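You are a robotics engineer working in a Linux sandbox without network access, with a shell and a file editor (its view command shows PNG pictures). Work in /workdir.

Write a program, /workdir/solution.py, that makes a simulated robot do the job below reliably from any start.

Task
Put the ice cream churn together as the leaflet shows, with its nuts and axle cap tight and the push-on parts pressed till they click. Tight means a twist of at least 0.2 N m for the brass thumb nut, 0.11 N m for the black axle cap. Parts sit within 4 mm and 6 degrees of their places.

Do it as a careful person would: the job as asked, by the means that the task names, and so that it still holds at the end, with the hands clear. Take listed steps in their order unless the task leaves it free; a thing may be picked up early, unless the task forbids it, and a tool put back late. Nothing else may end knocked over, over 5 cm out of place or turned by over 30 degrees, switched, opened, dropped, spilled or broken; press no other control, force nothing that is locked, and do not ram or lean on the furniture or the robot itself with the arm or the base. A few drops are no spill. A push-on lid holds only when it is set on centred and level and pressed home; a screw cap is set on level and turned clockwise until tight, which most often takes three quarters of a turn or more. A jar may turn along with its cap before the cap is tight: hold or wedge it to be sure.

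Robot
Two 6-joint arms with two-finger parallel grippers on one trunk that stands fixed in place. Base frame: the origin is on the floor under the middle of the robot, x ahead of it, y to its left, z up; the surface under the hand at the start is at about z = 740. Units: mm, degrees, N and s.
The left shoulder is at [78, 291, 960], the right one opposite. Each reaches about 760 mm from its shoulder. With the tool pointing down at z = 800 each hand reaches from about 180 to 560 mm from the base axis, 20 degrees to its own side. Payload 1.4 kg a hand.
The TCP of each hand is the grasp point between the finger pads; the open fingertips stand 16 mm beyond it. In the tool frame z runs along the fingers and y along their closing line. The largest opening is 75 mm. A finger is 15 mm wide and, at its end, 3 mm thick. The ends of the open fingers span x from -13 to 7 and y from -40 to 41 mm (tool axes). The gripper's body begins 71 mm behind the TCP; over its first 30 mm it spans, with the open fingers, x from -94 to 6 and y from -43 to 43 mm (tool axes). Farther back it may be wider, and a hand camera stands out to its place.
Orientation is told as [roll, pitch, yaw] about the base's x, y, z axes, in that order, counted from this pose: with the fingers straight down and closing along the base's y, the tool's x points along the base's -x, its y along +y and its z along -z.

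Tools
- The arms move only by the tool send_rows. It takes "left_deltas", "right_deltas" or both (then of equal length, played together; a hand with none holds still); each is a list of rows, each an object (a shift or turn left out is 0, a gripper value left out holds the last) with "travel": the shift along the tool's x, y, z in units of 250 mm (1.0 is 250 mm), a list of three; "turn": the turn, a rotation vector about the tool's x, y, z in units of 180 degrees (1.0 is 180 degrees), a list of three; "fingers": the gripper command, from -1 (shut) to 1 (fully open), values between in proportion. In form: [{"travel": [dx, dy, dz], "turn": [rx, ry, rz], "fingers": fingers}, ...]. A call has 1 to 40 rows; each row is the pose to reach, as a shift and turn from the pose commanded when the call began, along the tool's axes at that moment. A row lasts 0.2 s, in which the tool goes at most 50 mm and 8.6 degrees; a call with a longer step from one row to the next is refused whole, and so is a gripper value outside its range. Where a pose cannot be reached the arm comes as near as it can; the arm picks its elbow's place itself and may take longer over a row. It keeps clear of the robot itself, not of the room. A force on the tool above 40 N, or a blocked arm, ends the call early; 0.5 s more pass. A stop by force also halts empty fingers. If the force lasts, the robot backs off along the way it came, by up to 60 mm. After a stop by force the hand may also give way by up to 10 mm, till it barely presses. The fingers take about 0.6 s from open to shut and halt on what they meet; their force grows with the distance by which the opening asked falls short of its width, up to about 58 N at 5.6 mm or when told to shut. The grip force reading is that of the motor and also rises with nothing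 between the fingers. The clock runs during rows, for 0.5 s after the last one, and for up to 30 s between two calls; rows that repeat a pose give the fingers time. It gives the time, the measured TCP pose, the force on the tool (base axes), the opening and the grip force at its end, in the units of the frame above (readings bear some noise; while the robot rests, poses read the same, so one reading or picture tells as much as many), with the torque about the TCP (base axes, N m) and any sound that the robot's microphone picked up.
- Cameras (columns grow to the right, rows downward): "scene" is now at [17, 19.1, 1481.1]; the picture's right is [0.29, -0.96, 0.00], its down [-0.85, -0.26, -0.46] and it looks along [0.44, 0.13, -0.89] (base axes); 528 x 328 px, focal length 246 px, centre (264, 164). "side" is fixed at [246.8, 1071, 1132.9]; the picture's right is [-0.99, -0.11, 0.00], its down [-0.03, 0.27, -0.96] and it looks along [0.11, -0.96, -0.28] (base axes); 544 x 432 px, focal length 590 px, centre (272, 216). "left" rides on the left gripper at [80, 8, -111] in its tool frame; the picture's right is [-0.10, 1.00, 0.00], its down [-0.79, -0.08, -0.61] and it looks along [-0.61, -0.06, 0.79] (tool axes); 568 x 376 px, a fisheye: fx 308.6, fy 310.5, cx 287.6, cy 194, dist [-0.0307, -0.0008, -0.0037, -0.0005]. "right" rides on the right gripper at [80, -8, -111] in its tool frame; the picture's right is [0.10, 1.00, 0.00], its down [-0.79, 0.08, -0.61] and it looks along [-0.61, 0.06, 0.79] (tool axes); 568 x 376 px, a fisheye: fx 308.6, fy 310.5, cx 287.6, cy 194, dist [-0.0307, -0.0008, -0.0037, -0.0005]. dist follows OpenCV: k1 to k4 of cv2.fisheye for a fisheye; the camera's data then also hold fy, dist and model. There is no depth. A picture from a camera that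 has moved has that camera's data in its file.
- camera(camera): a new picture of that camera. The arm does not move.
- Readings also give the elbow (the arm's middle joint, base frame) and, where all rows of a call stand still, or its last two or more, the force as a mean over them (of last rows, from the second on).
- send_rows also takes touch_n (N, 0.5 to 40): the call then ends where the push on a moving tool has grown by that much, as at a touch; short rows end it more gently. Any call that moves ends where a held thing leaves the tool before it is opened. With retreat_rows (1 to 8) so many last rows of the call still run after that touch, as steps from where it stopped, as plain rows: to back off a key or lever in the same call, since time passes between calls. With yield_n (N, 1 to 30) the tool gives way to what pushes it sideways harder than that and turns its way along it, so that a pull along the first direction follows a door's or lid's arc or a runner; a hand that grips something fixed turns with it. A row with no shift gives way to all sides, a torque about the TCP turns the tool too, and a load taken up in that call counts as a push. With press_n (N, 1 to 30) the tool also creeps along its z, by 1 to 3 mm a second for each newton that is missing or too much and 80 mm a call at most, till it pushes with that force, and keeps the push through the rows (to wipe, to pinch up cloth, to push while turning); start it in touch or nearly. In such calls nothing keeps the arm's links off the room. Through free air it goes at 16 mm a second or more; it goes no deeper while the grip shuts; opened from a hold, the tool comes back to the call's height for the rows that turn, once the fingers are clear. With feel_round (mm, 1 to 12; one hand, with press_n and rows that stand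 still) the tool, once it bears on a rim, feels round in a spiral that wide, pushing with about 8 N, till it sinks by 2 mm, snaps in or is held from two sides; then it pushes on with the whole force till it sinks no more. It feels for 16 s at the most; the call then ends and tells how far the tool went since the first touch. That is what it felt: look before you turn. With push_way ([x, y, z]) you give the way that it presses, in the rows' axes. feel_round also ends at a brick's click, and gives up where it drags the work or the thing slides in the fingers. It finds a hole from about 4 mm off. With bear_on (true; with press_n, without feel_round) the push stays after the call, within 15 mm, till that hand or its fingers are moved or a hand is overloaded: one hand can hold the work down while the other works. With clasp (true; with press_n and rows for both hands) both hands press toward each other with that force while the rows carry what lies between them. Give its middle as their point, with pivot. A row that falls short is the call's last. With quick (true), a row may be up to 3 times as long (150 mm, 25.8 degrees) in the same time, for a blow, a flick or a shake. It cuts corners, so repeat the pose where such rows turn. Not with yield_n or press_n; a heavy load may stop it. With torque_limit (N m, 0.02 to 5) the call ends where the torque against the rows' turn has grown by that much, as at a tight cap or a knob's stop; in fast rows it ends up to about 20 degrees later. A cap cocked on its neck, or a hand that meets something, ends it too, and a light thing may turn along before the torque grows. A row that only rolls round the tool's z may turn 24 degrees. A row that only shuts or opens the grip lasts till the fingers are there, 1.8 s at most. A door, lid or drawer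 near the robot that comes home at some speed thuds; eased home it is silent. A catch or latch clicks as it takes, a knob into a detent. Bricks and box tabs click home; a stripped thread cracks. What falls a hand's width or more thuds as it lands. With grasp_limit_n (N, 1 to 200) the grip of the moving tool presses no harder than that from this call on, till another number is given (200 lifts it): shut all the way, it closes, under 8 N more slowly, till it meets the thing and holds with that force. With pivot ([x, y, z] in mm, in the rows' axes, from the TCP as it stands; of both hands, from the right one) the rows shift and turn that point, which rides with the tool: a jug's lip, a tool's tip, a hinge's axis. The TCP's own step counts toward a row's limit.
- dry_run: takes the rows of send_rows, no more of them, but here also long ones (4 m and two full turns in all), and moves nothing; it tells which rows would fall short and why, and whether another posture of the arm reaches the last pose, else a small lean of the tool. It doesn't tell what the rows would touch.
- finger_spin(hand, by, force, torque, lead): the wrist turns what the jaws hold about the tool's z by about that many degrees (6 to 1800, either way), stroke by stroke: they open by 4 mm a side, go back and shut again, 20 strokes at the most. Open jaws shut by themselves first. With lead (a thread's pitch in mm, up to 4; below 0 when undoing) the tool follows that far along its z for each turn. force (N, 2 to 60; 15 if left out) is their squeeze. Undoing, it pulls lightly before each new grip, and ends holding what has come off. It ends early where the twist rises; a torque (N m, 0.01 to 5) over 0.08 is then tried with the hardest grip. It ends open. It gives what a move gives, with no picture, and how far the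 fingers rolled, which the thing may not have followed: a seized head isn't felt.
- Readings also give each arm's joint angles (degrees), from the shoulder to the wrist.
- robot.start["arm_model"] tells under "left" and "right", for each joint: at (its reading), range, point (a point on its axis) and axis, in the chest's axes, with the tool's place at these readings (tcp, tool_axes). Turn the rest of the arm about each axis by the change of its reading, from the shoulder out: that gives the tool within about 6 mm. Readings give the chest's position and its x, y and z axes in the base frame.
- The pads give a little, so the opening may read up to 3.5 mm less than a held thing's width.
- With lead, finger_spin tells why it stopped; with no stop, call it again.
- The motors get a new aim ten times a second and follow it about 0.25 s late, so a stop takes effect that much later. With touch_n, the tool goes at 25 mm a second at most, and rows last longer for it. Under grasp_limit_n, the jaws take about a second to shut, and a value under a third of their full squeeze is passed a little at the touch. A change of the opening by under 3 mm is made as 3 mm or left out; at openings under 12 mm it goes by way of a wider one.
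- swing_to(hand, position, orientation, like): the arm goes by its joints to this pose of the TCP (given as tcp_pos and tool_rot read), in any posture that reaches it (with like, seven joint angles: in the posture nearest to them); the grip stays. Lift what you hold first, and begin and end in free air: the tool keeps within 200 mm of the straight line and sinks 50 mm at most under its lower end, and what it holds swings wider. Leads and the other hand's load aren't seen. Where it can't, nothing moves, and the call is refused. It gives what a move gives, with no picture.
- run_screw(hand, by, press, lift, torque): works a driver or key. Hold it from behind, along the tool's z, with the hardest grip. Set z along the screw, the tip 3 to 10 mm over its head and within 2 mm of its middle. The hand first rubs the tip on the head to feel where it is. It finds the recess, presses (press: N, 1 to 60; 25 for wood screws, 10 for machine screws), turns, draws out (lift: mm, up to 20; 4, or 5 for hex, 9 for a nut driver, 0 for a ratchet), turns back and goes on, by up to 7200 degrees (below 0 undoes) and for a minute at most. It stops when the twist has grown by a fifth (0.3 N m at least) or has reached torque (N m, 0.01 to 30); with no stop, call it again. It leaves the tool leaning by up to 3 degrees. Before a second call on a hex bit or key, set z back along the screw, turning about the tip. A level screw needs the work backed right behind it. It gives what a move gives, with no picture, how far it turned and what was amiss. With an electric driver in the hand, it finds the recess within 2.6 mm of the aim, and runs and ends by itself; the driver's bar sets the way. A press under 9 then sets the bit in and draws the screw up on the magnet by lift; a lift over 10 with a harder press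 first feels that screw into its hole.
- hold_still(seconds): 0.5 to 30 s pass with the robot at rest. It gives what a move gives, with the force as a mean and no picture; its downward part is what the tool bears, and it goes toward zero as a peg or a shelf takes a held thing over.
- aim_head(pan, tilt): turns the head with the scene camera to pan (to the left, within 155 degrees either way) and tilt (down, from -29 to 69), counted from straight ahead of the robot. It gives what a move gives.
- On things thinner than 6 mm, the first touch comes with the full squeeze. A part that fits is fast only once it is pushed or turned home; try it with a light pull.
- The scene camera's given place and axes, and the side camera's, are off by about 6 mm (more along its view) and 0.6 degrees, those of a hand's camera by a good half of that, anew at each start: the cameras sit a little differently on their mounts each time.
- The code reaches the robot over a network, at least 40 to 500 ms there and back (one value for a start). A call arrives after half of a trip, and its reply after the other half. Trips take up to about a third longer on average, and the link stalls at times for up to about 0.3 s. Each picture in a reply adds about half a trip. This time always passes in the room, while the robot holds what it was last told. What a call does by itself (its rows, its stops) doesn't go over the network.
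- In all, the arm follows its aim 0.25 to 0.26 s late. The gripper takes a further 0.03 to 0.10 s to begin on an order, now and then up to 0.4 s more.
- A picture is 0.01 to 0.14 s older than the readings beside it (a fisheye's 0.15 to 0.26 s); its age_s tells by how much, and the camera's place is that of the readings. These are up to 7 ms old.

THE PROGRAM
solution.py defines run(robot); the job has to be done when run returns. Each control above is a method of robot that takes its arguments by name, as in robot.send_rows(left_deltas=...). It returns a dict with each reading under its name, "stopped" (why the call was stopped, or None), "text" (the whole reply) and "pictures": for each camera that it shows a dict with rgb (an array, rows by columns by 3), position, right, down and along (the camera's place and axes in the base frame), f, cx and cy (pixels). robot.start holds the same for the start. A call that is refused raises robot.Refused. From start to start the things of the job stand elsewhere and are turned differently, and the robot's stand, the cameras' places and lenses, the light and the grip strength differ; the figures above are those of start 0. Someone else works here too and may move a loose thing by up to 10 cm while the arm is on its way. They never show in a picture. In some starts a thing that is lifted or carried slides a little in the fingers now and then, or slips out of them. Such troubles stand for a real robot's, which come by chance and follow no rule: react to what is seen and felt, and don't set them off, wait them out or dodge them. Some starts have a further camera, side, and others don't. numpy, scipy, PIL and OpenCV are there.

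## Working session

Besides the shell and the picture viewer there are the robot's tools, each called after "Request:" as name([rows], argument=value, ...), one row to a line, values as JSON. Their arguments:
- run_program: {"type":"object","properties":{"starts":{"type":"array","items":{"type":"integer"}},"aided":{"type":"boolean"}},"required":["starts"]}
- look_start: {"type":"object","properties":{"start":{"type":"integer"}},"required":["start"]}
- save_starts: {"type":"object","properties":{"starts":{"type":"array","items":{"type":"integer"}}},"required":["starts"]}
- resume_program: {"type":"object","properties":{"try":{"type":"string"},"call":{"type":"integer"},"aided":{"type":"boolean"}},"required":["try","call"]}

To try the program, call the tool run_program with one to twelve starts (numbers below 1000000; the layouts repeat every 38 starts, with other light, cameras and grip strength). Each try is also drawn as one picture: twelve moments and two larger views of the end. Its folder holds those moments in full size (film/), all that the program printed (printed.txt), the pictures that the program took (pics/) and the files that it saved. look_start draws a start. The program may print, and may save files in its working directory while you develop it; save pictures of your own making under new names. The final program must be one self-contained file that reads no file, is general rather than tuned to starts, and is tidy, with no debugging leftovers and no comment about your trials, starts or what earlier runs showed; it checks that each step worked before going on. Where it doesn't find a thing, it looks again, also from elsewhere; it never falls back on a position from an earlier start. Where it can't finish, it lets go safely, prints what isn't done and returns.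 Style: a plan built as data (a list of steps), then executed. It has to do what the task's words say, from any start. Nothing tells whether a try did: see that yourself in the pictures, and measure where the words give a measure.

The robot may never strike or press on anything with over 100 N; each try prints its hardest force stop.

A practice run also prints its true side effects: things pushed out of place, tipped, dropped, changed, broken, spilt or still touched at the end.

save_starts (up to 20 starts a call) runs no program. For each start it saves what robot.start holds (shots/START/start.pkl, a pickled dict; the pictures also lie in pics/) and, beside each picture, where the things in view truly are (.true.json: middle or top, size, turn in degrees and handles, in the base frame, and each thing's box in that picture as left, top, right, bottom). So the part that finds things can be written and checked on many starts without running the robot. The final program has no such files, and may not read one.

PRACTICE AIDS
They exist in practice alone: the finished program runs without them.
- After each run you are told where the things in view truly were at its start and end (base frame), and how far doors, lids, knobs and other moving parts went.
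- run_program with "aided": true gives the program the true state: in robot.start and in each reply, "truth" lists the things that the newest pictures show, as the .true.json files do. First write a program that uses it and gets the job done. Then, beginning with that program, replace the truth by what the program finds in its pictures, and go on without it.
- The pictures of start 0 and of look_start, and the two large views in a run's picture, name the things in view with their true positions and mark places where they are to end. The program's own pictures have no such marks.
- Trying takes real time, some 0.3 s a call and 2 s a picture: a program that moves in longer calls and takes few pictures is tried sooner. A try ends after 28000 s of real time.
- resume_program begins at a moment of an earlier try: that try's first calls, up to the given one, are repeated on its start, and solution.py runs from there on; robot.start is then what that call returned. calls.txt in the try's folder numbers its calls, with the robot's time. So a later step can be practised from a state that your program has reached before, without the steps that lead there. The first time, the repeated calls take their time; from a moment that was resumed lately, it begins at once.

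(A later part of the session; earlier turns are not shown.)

```bash
cd /workdir; cat src/f_find.py src/g_arm.py src/h_room.py src/i_survey.py
```

```text
# ---------------------------------------------------------------- finding things

# Ranges of hue, saturation and lightness, from the logarithms of red / green, blue / green and green.
GREEN = (-185, -125), (0.2, 9), (0, 9)
WOOD = (-100, -15), (0.11, 9), (0, 9)
PAPER = (-200, 160), (0, 0.11), (4.9, 9)
GLARE = (-200, 160), (0, 0.11), (5.35, 9)
TINTS = {"pail": GREEN, "can": None, "dasher": None, "lid": None, "bridge": GREEN,
         "large gear": ((-92, -76), (0.5, 9), (0, 9)), "crank": GREEN, "nut": ((-86, -64), (0.5, 9), (0, 9)),
         "small gear": ((-64, -36), (0.65, 9), (0, 9)), "grip": ((-22, 15), (0.45, 9), (0, 9)),
         "cap": ((-200, 160), (0, 0.4), (0, 4.3)), "cover": None}
# By how many degrees each part can be turned about its axis and look the same.
PERIODS = {"pail": 180, "can": 1, "dasher": 90, "lid": 1, "bridge": 360, "large gear": 360 / 26, "crank": 360,
           "nut": 1, "small gear": 360 / 14, "grip": 1, "cap": 1, "cover": 360}
UPRIGHT, LYING, UPSIDE_DOWN = RESTS = rx([0, 90, 180])


def tinted(rgb, tint):
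    red, green, blue = np.moveaxis(np.log(rgb + np.float32(6)), -1, 0)
    hue = (np.degrees(np.arctan2(blue - green, red - green)) + 200) % 360 - 200
    values = hue, np.hypot(red - green, blue - green), green
    return np.all([(low <= value) & (value <= high) for value, (low, high) in zip(values, tint)], 0)


def tint_share(views, points, tint, farthest=600):
    """For each point, the share of the views that show it in this tint."""
    hits, count = np.zeros((2,) + points.shape[:-1], np.float32)
    for view in views:
        p = apply(np.float32(inv(view.camera)), np.float32(points))
        near = (norm(p) < farthest) & (p[..., 2] > 0.45 * norm(p))
        pixels = view.project(p[near])
        seen = sample(view.clear, pixels)
        hits[near] += seen * tinted(sample(view.smooth, pixels), tint)
        count[near] += seen
    return hits / (count + 0.3)


@cache
def sketch(kind, direction):
    """A few of a part's edges as they show from one direction."""
    shape = SHAPES[kind]
    way = unit(np.array(np.unravel_index(direction, (5, 5, 5))) - 1.97)
    edges = shape.outline(shape.centre + 350 * way)
    return np.float32(edges[:, np.int32(np.arange(64) * 0.618034 % 1 * edges.shape[1])])


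def edge_score(views, kind, poses):
    """How well the pictures' edges run along those of a part at each of the poses."""
    shape, (hits, count) = SHAPES[kind], np.zeros((2, len(poses)))
    for view in views:
        middle = apply(inv(view.camera), apply(poses, shape.centre))
        near = np.flatnonzero((norm(middle) < 450 + 2 * shape.radius) & (middle[:, 2] > 0.55 * norm(middle)))
        if len(near):
            placed = np.float32(inv(view.camera) @ poses[near])
            ways = np.int32(np.round(2 * unit(origin(inv(placed)) - shape.centre))) + 2
            keys, which = np.unique(ways @ [25, 5, 1], return_inverse=True)
            edges = np.array([sketch(kind, key) for key in keys])[which]
            pixels = view.project(apply(placed, edges[:, 0]))
            u, v = np.moveaxis(view.project(apply(placed, edges.sum(1))) - pixels, -1, 0)
            straight, slanted, seen = np.moveaxis(sample(view.grain, pixels / 2 - 0.25), -1, 0)
            hits[near] += (((u * u - v * v) * straight + 2 * u * v * slanted) / (u * u + v * v + 1e-6)).sum(1)
            count[near] += seen.sum(1)
    return hits / (count + 64)


def best_apart(poses, scores, count, gap):
    """The best poses that differ from each other by the gap (mm, on a 30 mm lever)."""
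    marks, scores, chosen = apply(poses, 30 * np.eye(3)).reshape(-1, 9), scores.copy(), []
    for _ in range(count):
        chosen.append(scores.argmax())
        scores[norm(marks - marks[chosen[-1]]) < gap * 1.7] -= 9
    return poses[chosen]


class Chart:
    """What some views show of a patch of the table, as seen from straight above, level by level."""

    CELL, STOREY, MARGIN = 3.0, 8.0, 50

    def __init__(self, views, low, high):
        self.views, self.levels = views, {}
        x, y = np.meshgrid(*[np.arange(a, b, self.CELL, np.float32) for a, b in zip(low[:2], high[:2])])
        self.spots = np.stack([x, y, 0 * x], -1)

    def padded(self, layer):
        return np.pad(cv2.GaussianBlur(layer, (0, 0), 0.7), self.MARGIN)

    def shifted(self, layer, by):
        column, row = np.int32(np.round(by[:2] / self.CELL)) + self.MARGIN
        return layer[row:row + self.spots.shape[0], column:column + self.spots.shape[1]]

    def edges(self, z):
        level = round((z - TABLE - 4) / self.STOREY) * self.STOREY + TABLE + 4
        if level not in self.levels:
            total = 0
            for view in self.views:
                p = apply(np.float32(inv(view.camera) @ at(z=level)), self.spots)
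                pixels = view.project(p)
                clear = sample(view.clear, pixels) * (norm(p) < 600)
                total = total + grain(sample(view.smooth, pixels) // 2, cv2.erode(clear, None))
            self.levels[level] = [self.padded(total[..., i] / (total[..., 2] + 1.5)) for i in (0, 1)]
        return self.levels[level]

    def guesses(self, kind, rest, known):
        """Poses in which a part that rests this way up may well stand."""
        shape = SHAPES[kind]
        rest = rest @ pose(-shape.centre)
        rest = at(z=TABLE + 6 - apply(rest, shape.hull)[:, 2].min()) @ rest
        points, directions = sketch(kind, np.int32(np.round(2 * rest[2, :3]) + 2) @ [25, 5, 1])
        core = apply(rest, shape.core[:24])
        colour = self.padded(tint_share(self.views, self.spots + np.median(core[:, 2]) * UP, TINTS[kind])) if TINTS[kind] else None
        poses, scores = [], []
        for spin in rz(np.arange(0, PERIODS[kind] if rest[2, 2] ** 2 > 0.5 else 360, 7.5)):
            score = 0
            for p, (u, v, _) in zip(apply(spin @ rest, points[:40]), rotate(spin @ rest, directions)):
                straight, slanted = (self.shifted(layer, p) for layer in self.edges(p[2]))
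                score = score + straight * np.float32((u * u - v * v) / 40) + slanted * np.float32(u * v / 20)
            if colour is not None:
                for p in apply(spin, core):
                    score = score + self.shifted(colour, p) * np.float32(0.5 / len(core))
                for p in apply(rz(np.arange(0, 360, 30)), (shape.radius + 8) * X):
                    score = score - self.shifted(colour, p) * np.float32(0.5 / 12)
            peaks = (score >= cv2.dilate(score, np.ones((5, 5)))) & (score > 0.3 * score.max())
            poses.append(pose(self.spots[peaks]) @ spin @ rest)
            scores.append(score[peaks])
        poses, scores = np.concatenate(poses), np.concatenate(scores)
        best = np.argsort(-scores)[:3000]
        for other in known:
            best = best[other.distance(apply(poses[best], shape.centre)) > 12]
        return best_apart(poses[best], scores[best], 12, 10) if len(best) else poses[:0]


def search(chart, kind, known, rests, hints=()):
    """The likeliest pose of a part on the chart, or None."""
    shape, views, rng = SHAPES[kind], chart.views, np.random.default_rng(1)

    def colour(poses):
        return tint_share(views, apply(poses, shape.core[:20]), TINTS[kind]).mean(-1) if TINTS[kind] else 0.8

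    def score(poses):
        askew = wrap(angle(axis(poses), UP), 90) / 45
        return (edge_score(views, kind, poses) + 0.15) * (colour(poses) + 0.2) * (1 - 0.4 * askew ** 2)

    poses = np.concatenate([chart.guesses(kind, rest, known) for rest in rests])
    if not len(poses):
        return None
    tilt = min(10, 300 / shape.radius)
    for size, count in (1, 12), (0.8, 8), (0.6, 6), (0.45, 5), (0.3, 4), (0.2, 4):
        moves = rng.normal(size=(len(poses), 50, 6)) * [1.5, 1.5, 3, 10 if kind == "bridge" else tilt, tilt, tilt] * size
        moves[:, 0] = 0
        tries = poses[:, None] @ pose(shape.centre) @ twist(moves) @ pose(-shape.centre)
        scores = score(tries.reshape(-1, 4, 4)).reshape(len(poses), -1)
        elite = np.take_along_axis(moves, np.argsort(-scores)[:, :5, None], 1)
        poses = poses @ pose(shape.centre) @ twist(np.average(elite, 1, [6, 3, 2, 1, 1])) @ pose(-shape.centre)
        poses = best_apart(poses, scores.max(1), count, 4)
    found = [Thing(kind, place) for place in [*poses, *hints]]
    for thing in found:
        adjust(views, [thing], (4, 3, 2, 1.5), known, steady=True)
        thing.match *= (colour(thing.pose) + 0.2) * thing.sightings / (thing.sightings + 0.5 * len(shape.hull))
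    return max(found, key=lambda thing: thing.match)


def find_leaflet(chart):
    """The leaflet shows on the table as a long pale strip with wood before it."""
    pale = np.subtract(*[tint_share(chart.views, chart.spots + (TABLE + 4) * UP, tint, 800) for tint in (PAPER, WOOD)])
    x, y, yaw = grid(np.arange(450, 950, 8), np.arange(-300, 500, 8), np.arange(-30, 31, 3))
    marks = [(dx, dy, np.sign(dx)) for dx in (-8, 8, -20, 20) for dy in range(-200, 201, 50)]
    marks += [(10, k * dy, weight) for k in (-1, 1) for dy, weight in ((203, 2), (222, -2), (240, -2), (270, -2))]
    start = x + 1j * y - complex(*chart.spots[0, 0, :2])
    score = sum(weight * sample(pale, ((start + complex(dx, dy) * 1j ** (yaw / 90)) / chart.CELL)[:, None].view(float))
                for dx, dy, weight in marks)
    best = score.argmax()
    return Thing("leaflet", at(x[best], y[best], TABLE) @ rz(yaw[best]))


def bare_table(chart):
    """For each cell of the chart, how far it is from the boards and from the table's edge."""
    wood, glare = (tint_share(chart.views, chart.spots + TABLE * UP, tint) for tint in (WOOD, GLARE))
    bare = np.uint8(cv2.blur(wood + glare, (3, 3)) > 0.35)
    bare = cv2.morphologyEx(bare, cv2.MORPH_OPEN, np.ones((23, 23)))
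    bare = cv2.morphologyEx(bare, cv2.MORPH_CLOSE, np.ones((29, 29)))
    return chart.CELL * cv2.distanceTransform(np.pad(bare * (wood.mean(0) > 0.25), 1), cv2.DIST_L2, 5)[1:-1, 1:-1]


# ---------------------------------------------------------------- moving an arm

WEIGHTS = {"can": 1.6, "dasher": 0.5, "lid": 0.5, "bridge": 1.0}


class Trouble(Exception):
    """A step did not go as planned."""


class Arm:
    """Drives one arm by its joints, making up for their softness and friction."""

    STIFFNESS = np.radians([80, 80, 80, 10, 10, 10])
    FRICTION = np.array([0.25, 0.8, 0.45, 0.45, 0.4, 0.4])
    PARKED = np.array([-50, -5, 100, 80, 90, 0.0])
    WIDEST = 75.0

    def __init__(self, robot, name):
        self.robot, self.name, self.side = robot, name, SIDES[name]
        self.q, self.swing, self.held, self.fingers, self.clicks = np.zeros(6), 0, None, 1.0, 0
        self.base = np.array([60, 300 * self.side])
        self.read(robot.start)
        self.aim, self.drift = self.q, np.eye(4)
        self.lags = np.outer([-1, 1], self.FRICTION)
        picture = self.lens = robot.start["pictures"].get(name) or self.picture()
        u, _, v = np.linalg.svd(np.transpose([picture["right"], picture["down"], picture["along"]]))
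        self.calibration = Calibration(self.side, inv(links(self.side, self.q)[-1]) @ pose(picture["position"], u @ v))

    def read(self, reply):
        roll, pitch, yaw = reply[self.name + "_tool_rot"]
        q = joints_for(self.side, pose(reply[self.name + "_tcp_pos"]) @ rz(yaw) @ ry(pitch) @ rx(roll) @ ry(180))
        if abs(q[0] - self.q[0]) > 0.15:
            self.swing = np.sign(q[0] - self.q[0])
        self.q, self.opening, self.reply = q, reply[self.name + "_gripper_width"], self.listen(reply)

    def listen(self, reply):
        self.clicks += any(word in reply["text"].partition("heard:")[2] for word in ("snap", "click"))
        return reply

    @property
    def tool(self):
        """The tool's true pose; `drift` is what the last picture showed it to be off the calibration."""
        return self.drift @ self.calibration.tool(self.q, self.swing)

    def joints(self, tool):
        return self.calibration.joints(inv(self.drift) @ tool, self.swing)

    def picture(self):
        return self.listen(self.robot.camera(camera=self.name))["pictures"][self.name]

    def look(self):
        return View(self, self.picture())

    def steer_by(self, view):
        self.drift = view.tool @ inv(self.calibration.tool(view.q, view.swing))

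    def play(self, aims, **options):
        """Sends one row for each set of joint aims."""
        aims = np.clip(aims, JOINT_RANGE[:, 0] + 0.3, JOINT_RANGE[:, 1] - 0.3)
        if np.isnan(aims).any():
            raise Trouble("a pose is out of reach")
        for some in np.split(aims, range(20, len(aims), 20)):
            steps = untwist(inv(links(self.side, self.aim)[-1]) @ links(self.side, some)[-1])
            rows = [{"travel": list(s[:3] / 250), "turn": list(s[3:] / 180), "fingers": self.fingers} for s in steps]
            try:
                self.read(self.robot.send_rows(**{self.name + "_deltas": rows}, **options))
            except self.robot.Refused as refusal:
                raise Trouble(f"a move was refused: {refusal}") from refusal
            self.aim = some[-1]
            if self.reply["stopped"] or "out of reach" in self.reply["text"]:
                why = self.reply["stopped"] or "out of reach"
                self.rebase()
                raise Trouble(f"the {self.name} arm was stopped: {why}")

    def rebase(self):
        """Sets the aim to where the arm stands, after the robot has changed it by itself."""
        self.aim = self.q
        with contextlib.suppress(self.robot.Refused):
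            self.read(self.robot.swing_to(hand=self.name, position=self.reply[self.name + "_tcp_pos"],
                                          orientation=self.reply[self.name + "_tool_rot"]))

    def glide(self, aims, speed=1.0, rest=1):
        """Leads the aim through these joint angles at a share of the full speed, then rests some rows."""
        aims = np.vstack([self.aim, aims])
        fine = np.vstack([np.linspace(a, b, 12, endpoint=False) for a, b in zip(aims, aims[1:])] + [aims[-1]])
        tools = links(self.side, np.nan_to_num(fine))[-1]
        steps = untwist(inv(tools[:-1]) @ tools[1:])
        gone = np.r_[0, np.cumsum(np.maximum(norm(steps[:, :3]) / 45, norm(steps[:, 3:]) / 8))] / speed
        marks = np.linspace(0, gone[-1], int(gone[-1]) + 2)[1:]
        self.play(np.transpose([np.interp(np.r_[marks, [gone[-1]] * rest], gone, j) for j in fine.T]))

    def lag(self, way):
        """How far the aim has to lead each joint to move it that way (-1, 0 or 1)."""
        lag = self.lags.mean(0) + way * (self.lags[1] - self.lags[0]) / 2
        if self.held:
            lag = lag + self.effort(apply(self.tool, self.held.middle), WEIGHTS.get(self.held.kind, 0.15) * UP)
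        return lag

    def lead(self, postures, speed=1.0, rest=1, effort=0):
        """Takes the joints through these postures."""
        postures = np.vstack([self.q, postures])
        leads = self.lag(np.sign(np.diff(postures, axis=0))) + effort
        self.glide(np.stack([postures[:-1] + leads, postures[1:] + leads], 1).reshape(-1, 6), speed, rest)

    def move(self, postures, speed=1.0, rest=1):
        """Moves through free air, and learns how far the joints trail their aims."""
        before, goal = np.vstack([self.q, postures])[-2:]
        self.lead(postures, speed, rest)
        for lags, way in zip(self.lags, (-1, 1)):
            lags += 0.6 * np.clip(goal - self.q, -0.3, 0.3) * (np.sign(goal - before) == way)

    def line(self, tool):
        """Postures along the straight line to a pose."""
        way = untwist(inv(self.tool) @ tool)
        return self.joints(self.tool @ twist(np.linspace(0, way, int(norm(way) / 12) + 2)[1:]))

    def slide(self, tool, speed=0.3, rest=1):
        self.lead(self.line(tool), speed, rest)

    def settle(self, tool, point, within, raised=0.0, tries=6):
        """Brings a point of the tool frame exactly to where this pose has it, but for `raised`
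        degrees of the shoulder. The stiff joints stay where they stick once they are near."""
        lift = raised * np.eye(6)[1]
        for _ in range(tries):
            off = self.joints(tool) - self.q - lift
            off[abs(off) < [0.25, 0.15, 0.25, 0.5, 0.5, 0.25]] = 0
            spots = apply(self.drift @ self.calibration.tool(self.q + lift + off + np.eye(3, 6, 3) * [[1], [1], [0]],
                                                             np.sign(off[0]) or self.swing), point)[:, :2]
            slopes, miss = (spots[:2] - spots[2]).T, apply(tool, point)[:2] - spots[2]
            if norm(miss) < within and not off.any():
                break
            trim = np.linalg.solve(slopes.T @ slopes + 0.3 * np.eye(2), slopes.T @ miss)
            off[3:5] += trim * (abs(trim) > within / 8)
            self.move(self.q + off, 0.03)

    def effort(self, point, force, moment=np.zeros(3)):
        """How far the aim has to lead the joints for a force at a point and a moment."""
        return joint_torques(self.side, links(self.side, self.q), point, force, moment) / self.STIFFNESS

    def bear(self, force):
        """Presses what it holds straight down, and eases off in all other directions."""
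        effort = self.effort(apply(self.tool, origin(self.held.pose)), -force * UP)
        self.glide(self.q + self.lag(np.clip(2 * effort, -1, 1)) + effort, 0.1, 2)

    def relax(self):
        self.glide(self.q + self.lag(0), 0.2)

    def open(self, width):
        self.fingers = float(min(width, self.WIDEST) * 2 / self.WIDEST - 1)
        self.play([self.aim] * 3)

    def shut(self, force):
        self.fingers = -1.0
        self.play([self.aim] * 7, grasp_limit_n=force)


def hand_balls(opening):
    """Balls (x, y, z, radius) in the tool frame that cover fingers, gripper and camera."""
    balls = []
    for z, back, thick, count in [(13, -4.5, 3, 4), (8, -9, 4, 4), (2, -14, 5, 5), (-6, -20, 6.5, 5), (-16, -27, 9, 5),
                                  (-28, -35, 14, 4), (-42, -47, 20, 4), (-58, -68, 26, 4)]:
        balls += [(x, sign * (opening + thick) / 2, z, thick / 2)
                  for x in np.linspace(back, 7 - thick / 2, count) for sign in (-1, 1)]
    balls += [(x, y, -80, 17) for x in (-80, -56, -32, -8) for y in (-40, -20, 0, 20, 40)]
    balls += [(-44, 0, z, 42) for z in (-115, -150, -185)]
    return np.array(balls + [(x, 0, -122, 10) for x in (10, 35, 60)] + [(87, y, -120, 16) for y in (-9, 9)])


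# ---------------------------------------------------------------- keeping clear, and looking

class Room:
    """The arms and everything known to stand around them."""

    def __init__(self, robot):
        self.arms = [Arm(robot, name) for name in SIDES]
        self.things, self.rng = [], np.random.default_rng(0)
        self.spots = self.bare = None

    @property
    def churn(self):
        return [thing for thing in self.things if thing.mounted]

    def mounted(self, kind):
        return next(thing for thing in self.churn if thing.kind == kind)

    def others(self, *things):
        return [other for other in self.things if other not in things and not other.holder]

    def bare_around(self, points):
        """How far the bare table reaches around each point."""
        return sample(self.bare, (points[..., :2] - self.spots[0, 0, :2]) / Chart.CELL)

    def clearance(self, arm, q, opening=None, spare=(), load=True):
        """Least gap between the arm, with what it holds, and the things not spared. The gap of the
        upper parts counts less, since they are less surely placed."""
        frames = arm.calibration.stand @ np.array(links(arm.side, np.nan_to_num(q) + arm.calibration.zeros))
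        balls = hand_balls(arm.opening if opening is None else opening)
        if arm.held and load:
            hull = arm.held.shape.hull
            hull = apply(arm.held.pose, hull[::len(hull) // 70 + 1])
            balls = np.r_[balls, np.c_[hull, np.zeros(len(hull))]]
        forearm = np.linspace(origin(frames[2]), origin(frames[3]), 6, axis=-2)
        points = np.concatenate([apply(frames[-1], balls[:, :3]), forearm], -2)
        radii = np.r_[balls[:, 3] + 4 * (balls[:, 2] < -50), [50] * 6]
        body = [norm(np.maximum(points[..., ::2] - [155, 880], 0)) - 18, norm(points[..., :2]) - 45,
                norm(points[..., :2] - [60, -300 * arm.side]) - 70]
        gaps = np.min(body, 0) - radii
        gaps = np.minimum(gaps, points[..., 2] - np.where((radii < 3) & ("table" in spare), TABLE, BOARD + radii))
        for thing in self.things:
            if thing not in spare and not thing.holder:
                near = norm(points - thing.middle) < thing.shape.radius + radii + 25
                if near.any():
                    gaps[near] = np.minimum(gaps[near], thing.distance(points[near]) - np.broadcast_to(radii, near.shape)[near])
        return gaps.min(-1)

    def passable(self, arm, a, b, gaps):
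        """Whether the way between two postures keeps clear; near its ends their own gaps will do."""
        length = norm((b - a) * [8, 8, 6, 4, 3, 2])
        gone = np.linspace(0, length, int(length / 12) + 3)
        need = [np.interp(far, (0, 50, 160), (min(gap - 0.5, 6), np.clip(gap - 0.5, 2, 8), 15))
                for gap, far in zip(gaps, (gone, gone[::-1]))]
        return (self.clearance(arm, np.linspace(a, b, len(gone))) >= np.minimum(*need)).all()

    def route(self, arm, goal):
        ends = np.array([arm.q, goal])
        gaps = self.clearance(arm, ends)
        if self.passable(arm, *ends, gaps):
            return [goal]
        for size in (3, 6, 10, 15, 22, 30):
            stops = []
            for end, gap in zip(ends, gaps):
                near = end + size * self.rng.normal([0, -1, 0, 0, 0, 0], [0.5, 0.5, 0.8, 1, 0.3, 0.3], (16, 6))
                tool = links(arm.side, end)[-1]
                near = np.r_[joints_for(arm.side, np.array([at(z=5 * size) @ tool, tool @ at(z=-5 * size)])), near]
                near = near[joint_margin(near) > 1]
                stops.append([q for q in near[self.clearance(arm, near) > 20][:5] if self.passable(arm, end, q, (gap, 20))])
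            for a, b in sorted(itertools.product(*stops), key=lambda pair: norm(pair[0] - pair[1])):
                if self.passable(arm, a, b, (20, 20)):
                    return [a, b, goal]
        raise Trouble("no clear way was found")

    def go(self, arm, goal, rest=1):
        """Moves to a posture along a clear way."""
        way, arm.drift = self.route(arm, goal), np.eye(4)
        arm.move(way, 0.7 if arm.held else 1, rest)

    def make_way(self, arm=None):
        """Parks all arms but this one."""
        for other in self.arms:
            if other is not arm and norm(other.q - Arm.PARKED) > 5:
                self.go(other, Arm.PARKED)

    def rise(self, arm):
        """Lifts the hand straight up, till it is clear or can go no higher."""
        way = arm.joints(at(z=np.arange(10, 150, 10)) @ arm.tool)
        way = way[np.minimum.accumulate(joint_margin(way)) > 0]
        if len(way):
            arm.lead(way[:1 + np.minimum(self.clearance(arm, way), 25).argmax()], 0.2)

    def viewpoints(self, arm, marks, distance, count, like):
        """Clear postures, not far from `like`, that show the marks from different sides."""
        n, middle, mount = 3000, marks.mean(0), arm.calibration.mount
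        out = heading(middle - [60, 300 * arm.side, 0])
        lean = rz(out) @ ry(-self.rng.uniform(-10, 45, n)) @ rx(self.rng.normal(0, 12, n))
        facing = lean @ rz(self.rng.uniform(-115, 115, n)) @ ry(180) @ pose(rotation=mount[:3, :3])
        ray = unit(np.c_[self.rng.normal(0, 0.15, n), self.rng.uniform(-0.45, 0.05, n), np.ones(n)])
        cameras = pose(middle) @ facing @ pose(-ray * distance * self.rng.uniform(0.9, 1.35, (n, 1)))
        q = arm.calibration.rough_joints(cameras @ inv(mount))
        ways = unit(origin(cameras) - middle)
        keep = np.flatnonzero((joint_margin(q) > 3) & (ways[:, 2] > 0.4))[:400]
        keep = keep[self.clearance(arm, q[keep]) > 20]
        if not len(keep):
            raise Trouble("there is no place to look from")
        q, cameras, ways = q[keep], cameras[keep], ways[keep]
        p = apply(inv(cameras), marks).reshape(-1, 3)
        lens = View(arm, arm.lens)
        seen = sample(lens.clear, lens.project(p)) > 0
        for thing in self.things:
            if thing.holder is arm:
                seen &= ~thing.shape.hides(apply(inv(thing.pose) @ mount, p), origin(inv(thing.pose) @ mount))
            elif not thing.holder and thing.kind != "cover":
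                eyes = np.repeat(origin(inv(thing.pose) @ cameras), len(marks), 0)
                seen &= ~thing.shape.hides(np.tile(apply(inv(thing.pose), marks), (len(q), 1)), eyes)
        merit = 3 * seen.reshape(len(q), -1).mean(1) - norm(q - like) / 120 - norm(origin(cameras) - middle) / distance
        chosen = []
        for _ in range(count):
            chosen.append(merit.argmax())
            merit = merit - 1.2 * np.exp(-(angle(ways, ways[chosen[-1]]) / 28) ** 2)
        return q[chosen[::-1]]

    def look_at(self, arm, marks, distance, count, like):
        views = []
        for q in self.viewpoints(arm, marks, distance, count, like):
            self.go(arm, q, rest=3)
            views.append(arm.look())
        return views


# ---------------------------------------------------------------- taking stock

SURVEY = {
    "left": [(-33, 30, 81, 79, 53, 92), (13, 10, 96, 72, 59, 109), (35, 12, 76, 73, 99, 97), (37, -1, 109, 64, 112, 82),
             (60, 16, 98, 72, 130, -109), (47, 19, 79, 70, 122, -105), (0, 17, 83, 81, 128, -96),
             (-25, -6, 119, 30, 99, -107), (-29, -11, 105, 59, 88, -76), (-22, 8, 80, 84, 90, 0), (-5, 5, 88, 78, 83, -10)],
    "right": [(-33, 30, 81, 79, 53, 92), (-10, 5, 90, 75, 80, 70), (13, 10, 96, 72, 59, 109), (35, 12, 76, 73, 99, 97),
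              (37, -1, 109, 64, 112, 82), (35, 10, 78, 84, 90, 0), (60, 16, 98, 72, 130, -109),
              (47, 19, 79, 70, 122, -105), (40, -6, 119, 45, 99, -107), (25, -11, 105, 69, 88, -56), (8, 8, 82, 82, 83, 10)],
}
STOCK = ["pail", "bridge", "large gear", "crank", "nut", "nut", "small gear", "grip", "lid", "can", "dasher", "cap", "cover"]
GOOD_MATCH = 0.17


def survey(room):
    """Looks over the table with both hands, calibrates them and finds every part."""
    views = []
    for arm in room.arms:
        arm.move(Arm.PARKED)
    for arm in room.arms:
        for q in SURVEY[arm.name]:
            arm.move(q, rest=3)
            views.append(arm.look())
        arm.move(Arm.PARKED)
        calibrate_mount(arm, [view for view in views if view.arm is arm])
    calibrate_by_details(room.arms, views)
    room.things = [find_leaflet(Chart(views, (420, -550), (1000, 750)))]
    chart = Chart(views, (150, -650), (880, 750))
    room.spots, room.bare = chart.spots, bare_table(chart)
    for kind in STOCK:
        room.things.append(search(chart, kind, room.things, [LYING if kind == "grip" else UPRIGHT]))
    parts = room.things[1:]
    parts[0].expect(at(*origin(parts[0].pose)[:2], TABLE) @ rz(heading(axis(parts[0].pose, 0))), (8, 8, 0.3, 0.1, 0.1, 30))
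    adjust(views, parts, (3, 2, 2), parts, room.arms)
    for part in parts[1:]:
        part.expect_at_rest(0.5)
    adjust(views, parts, (2, 1.5, 1.5), parts, room.arms)
```

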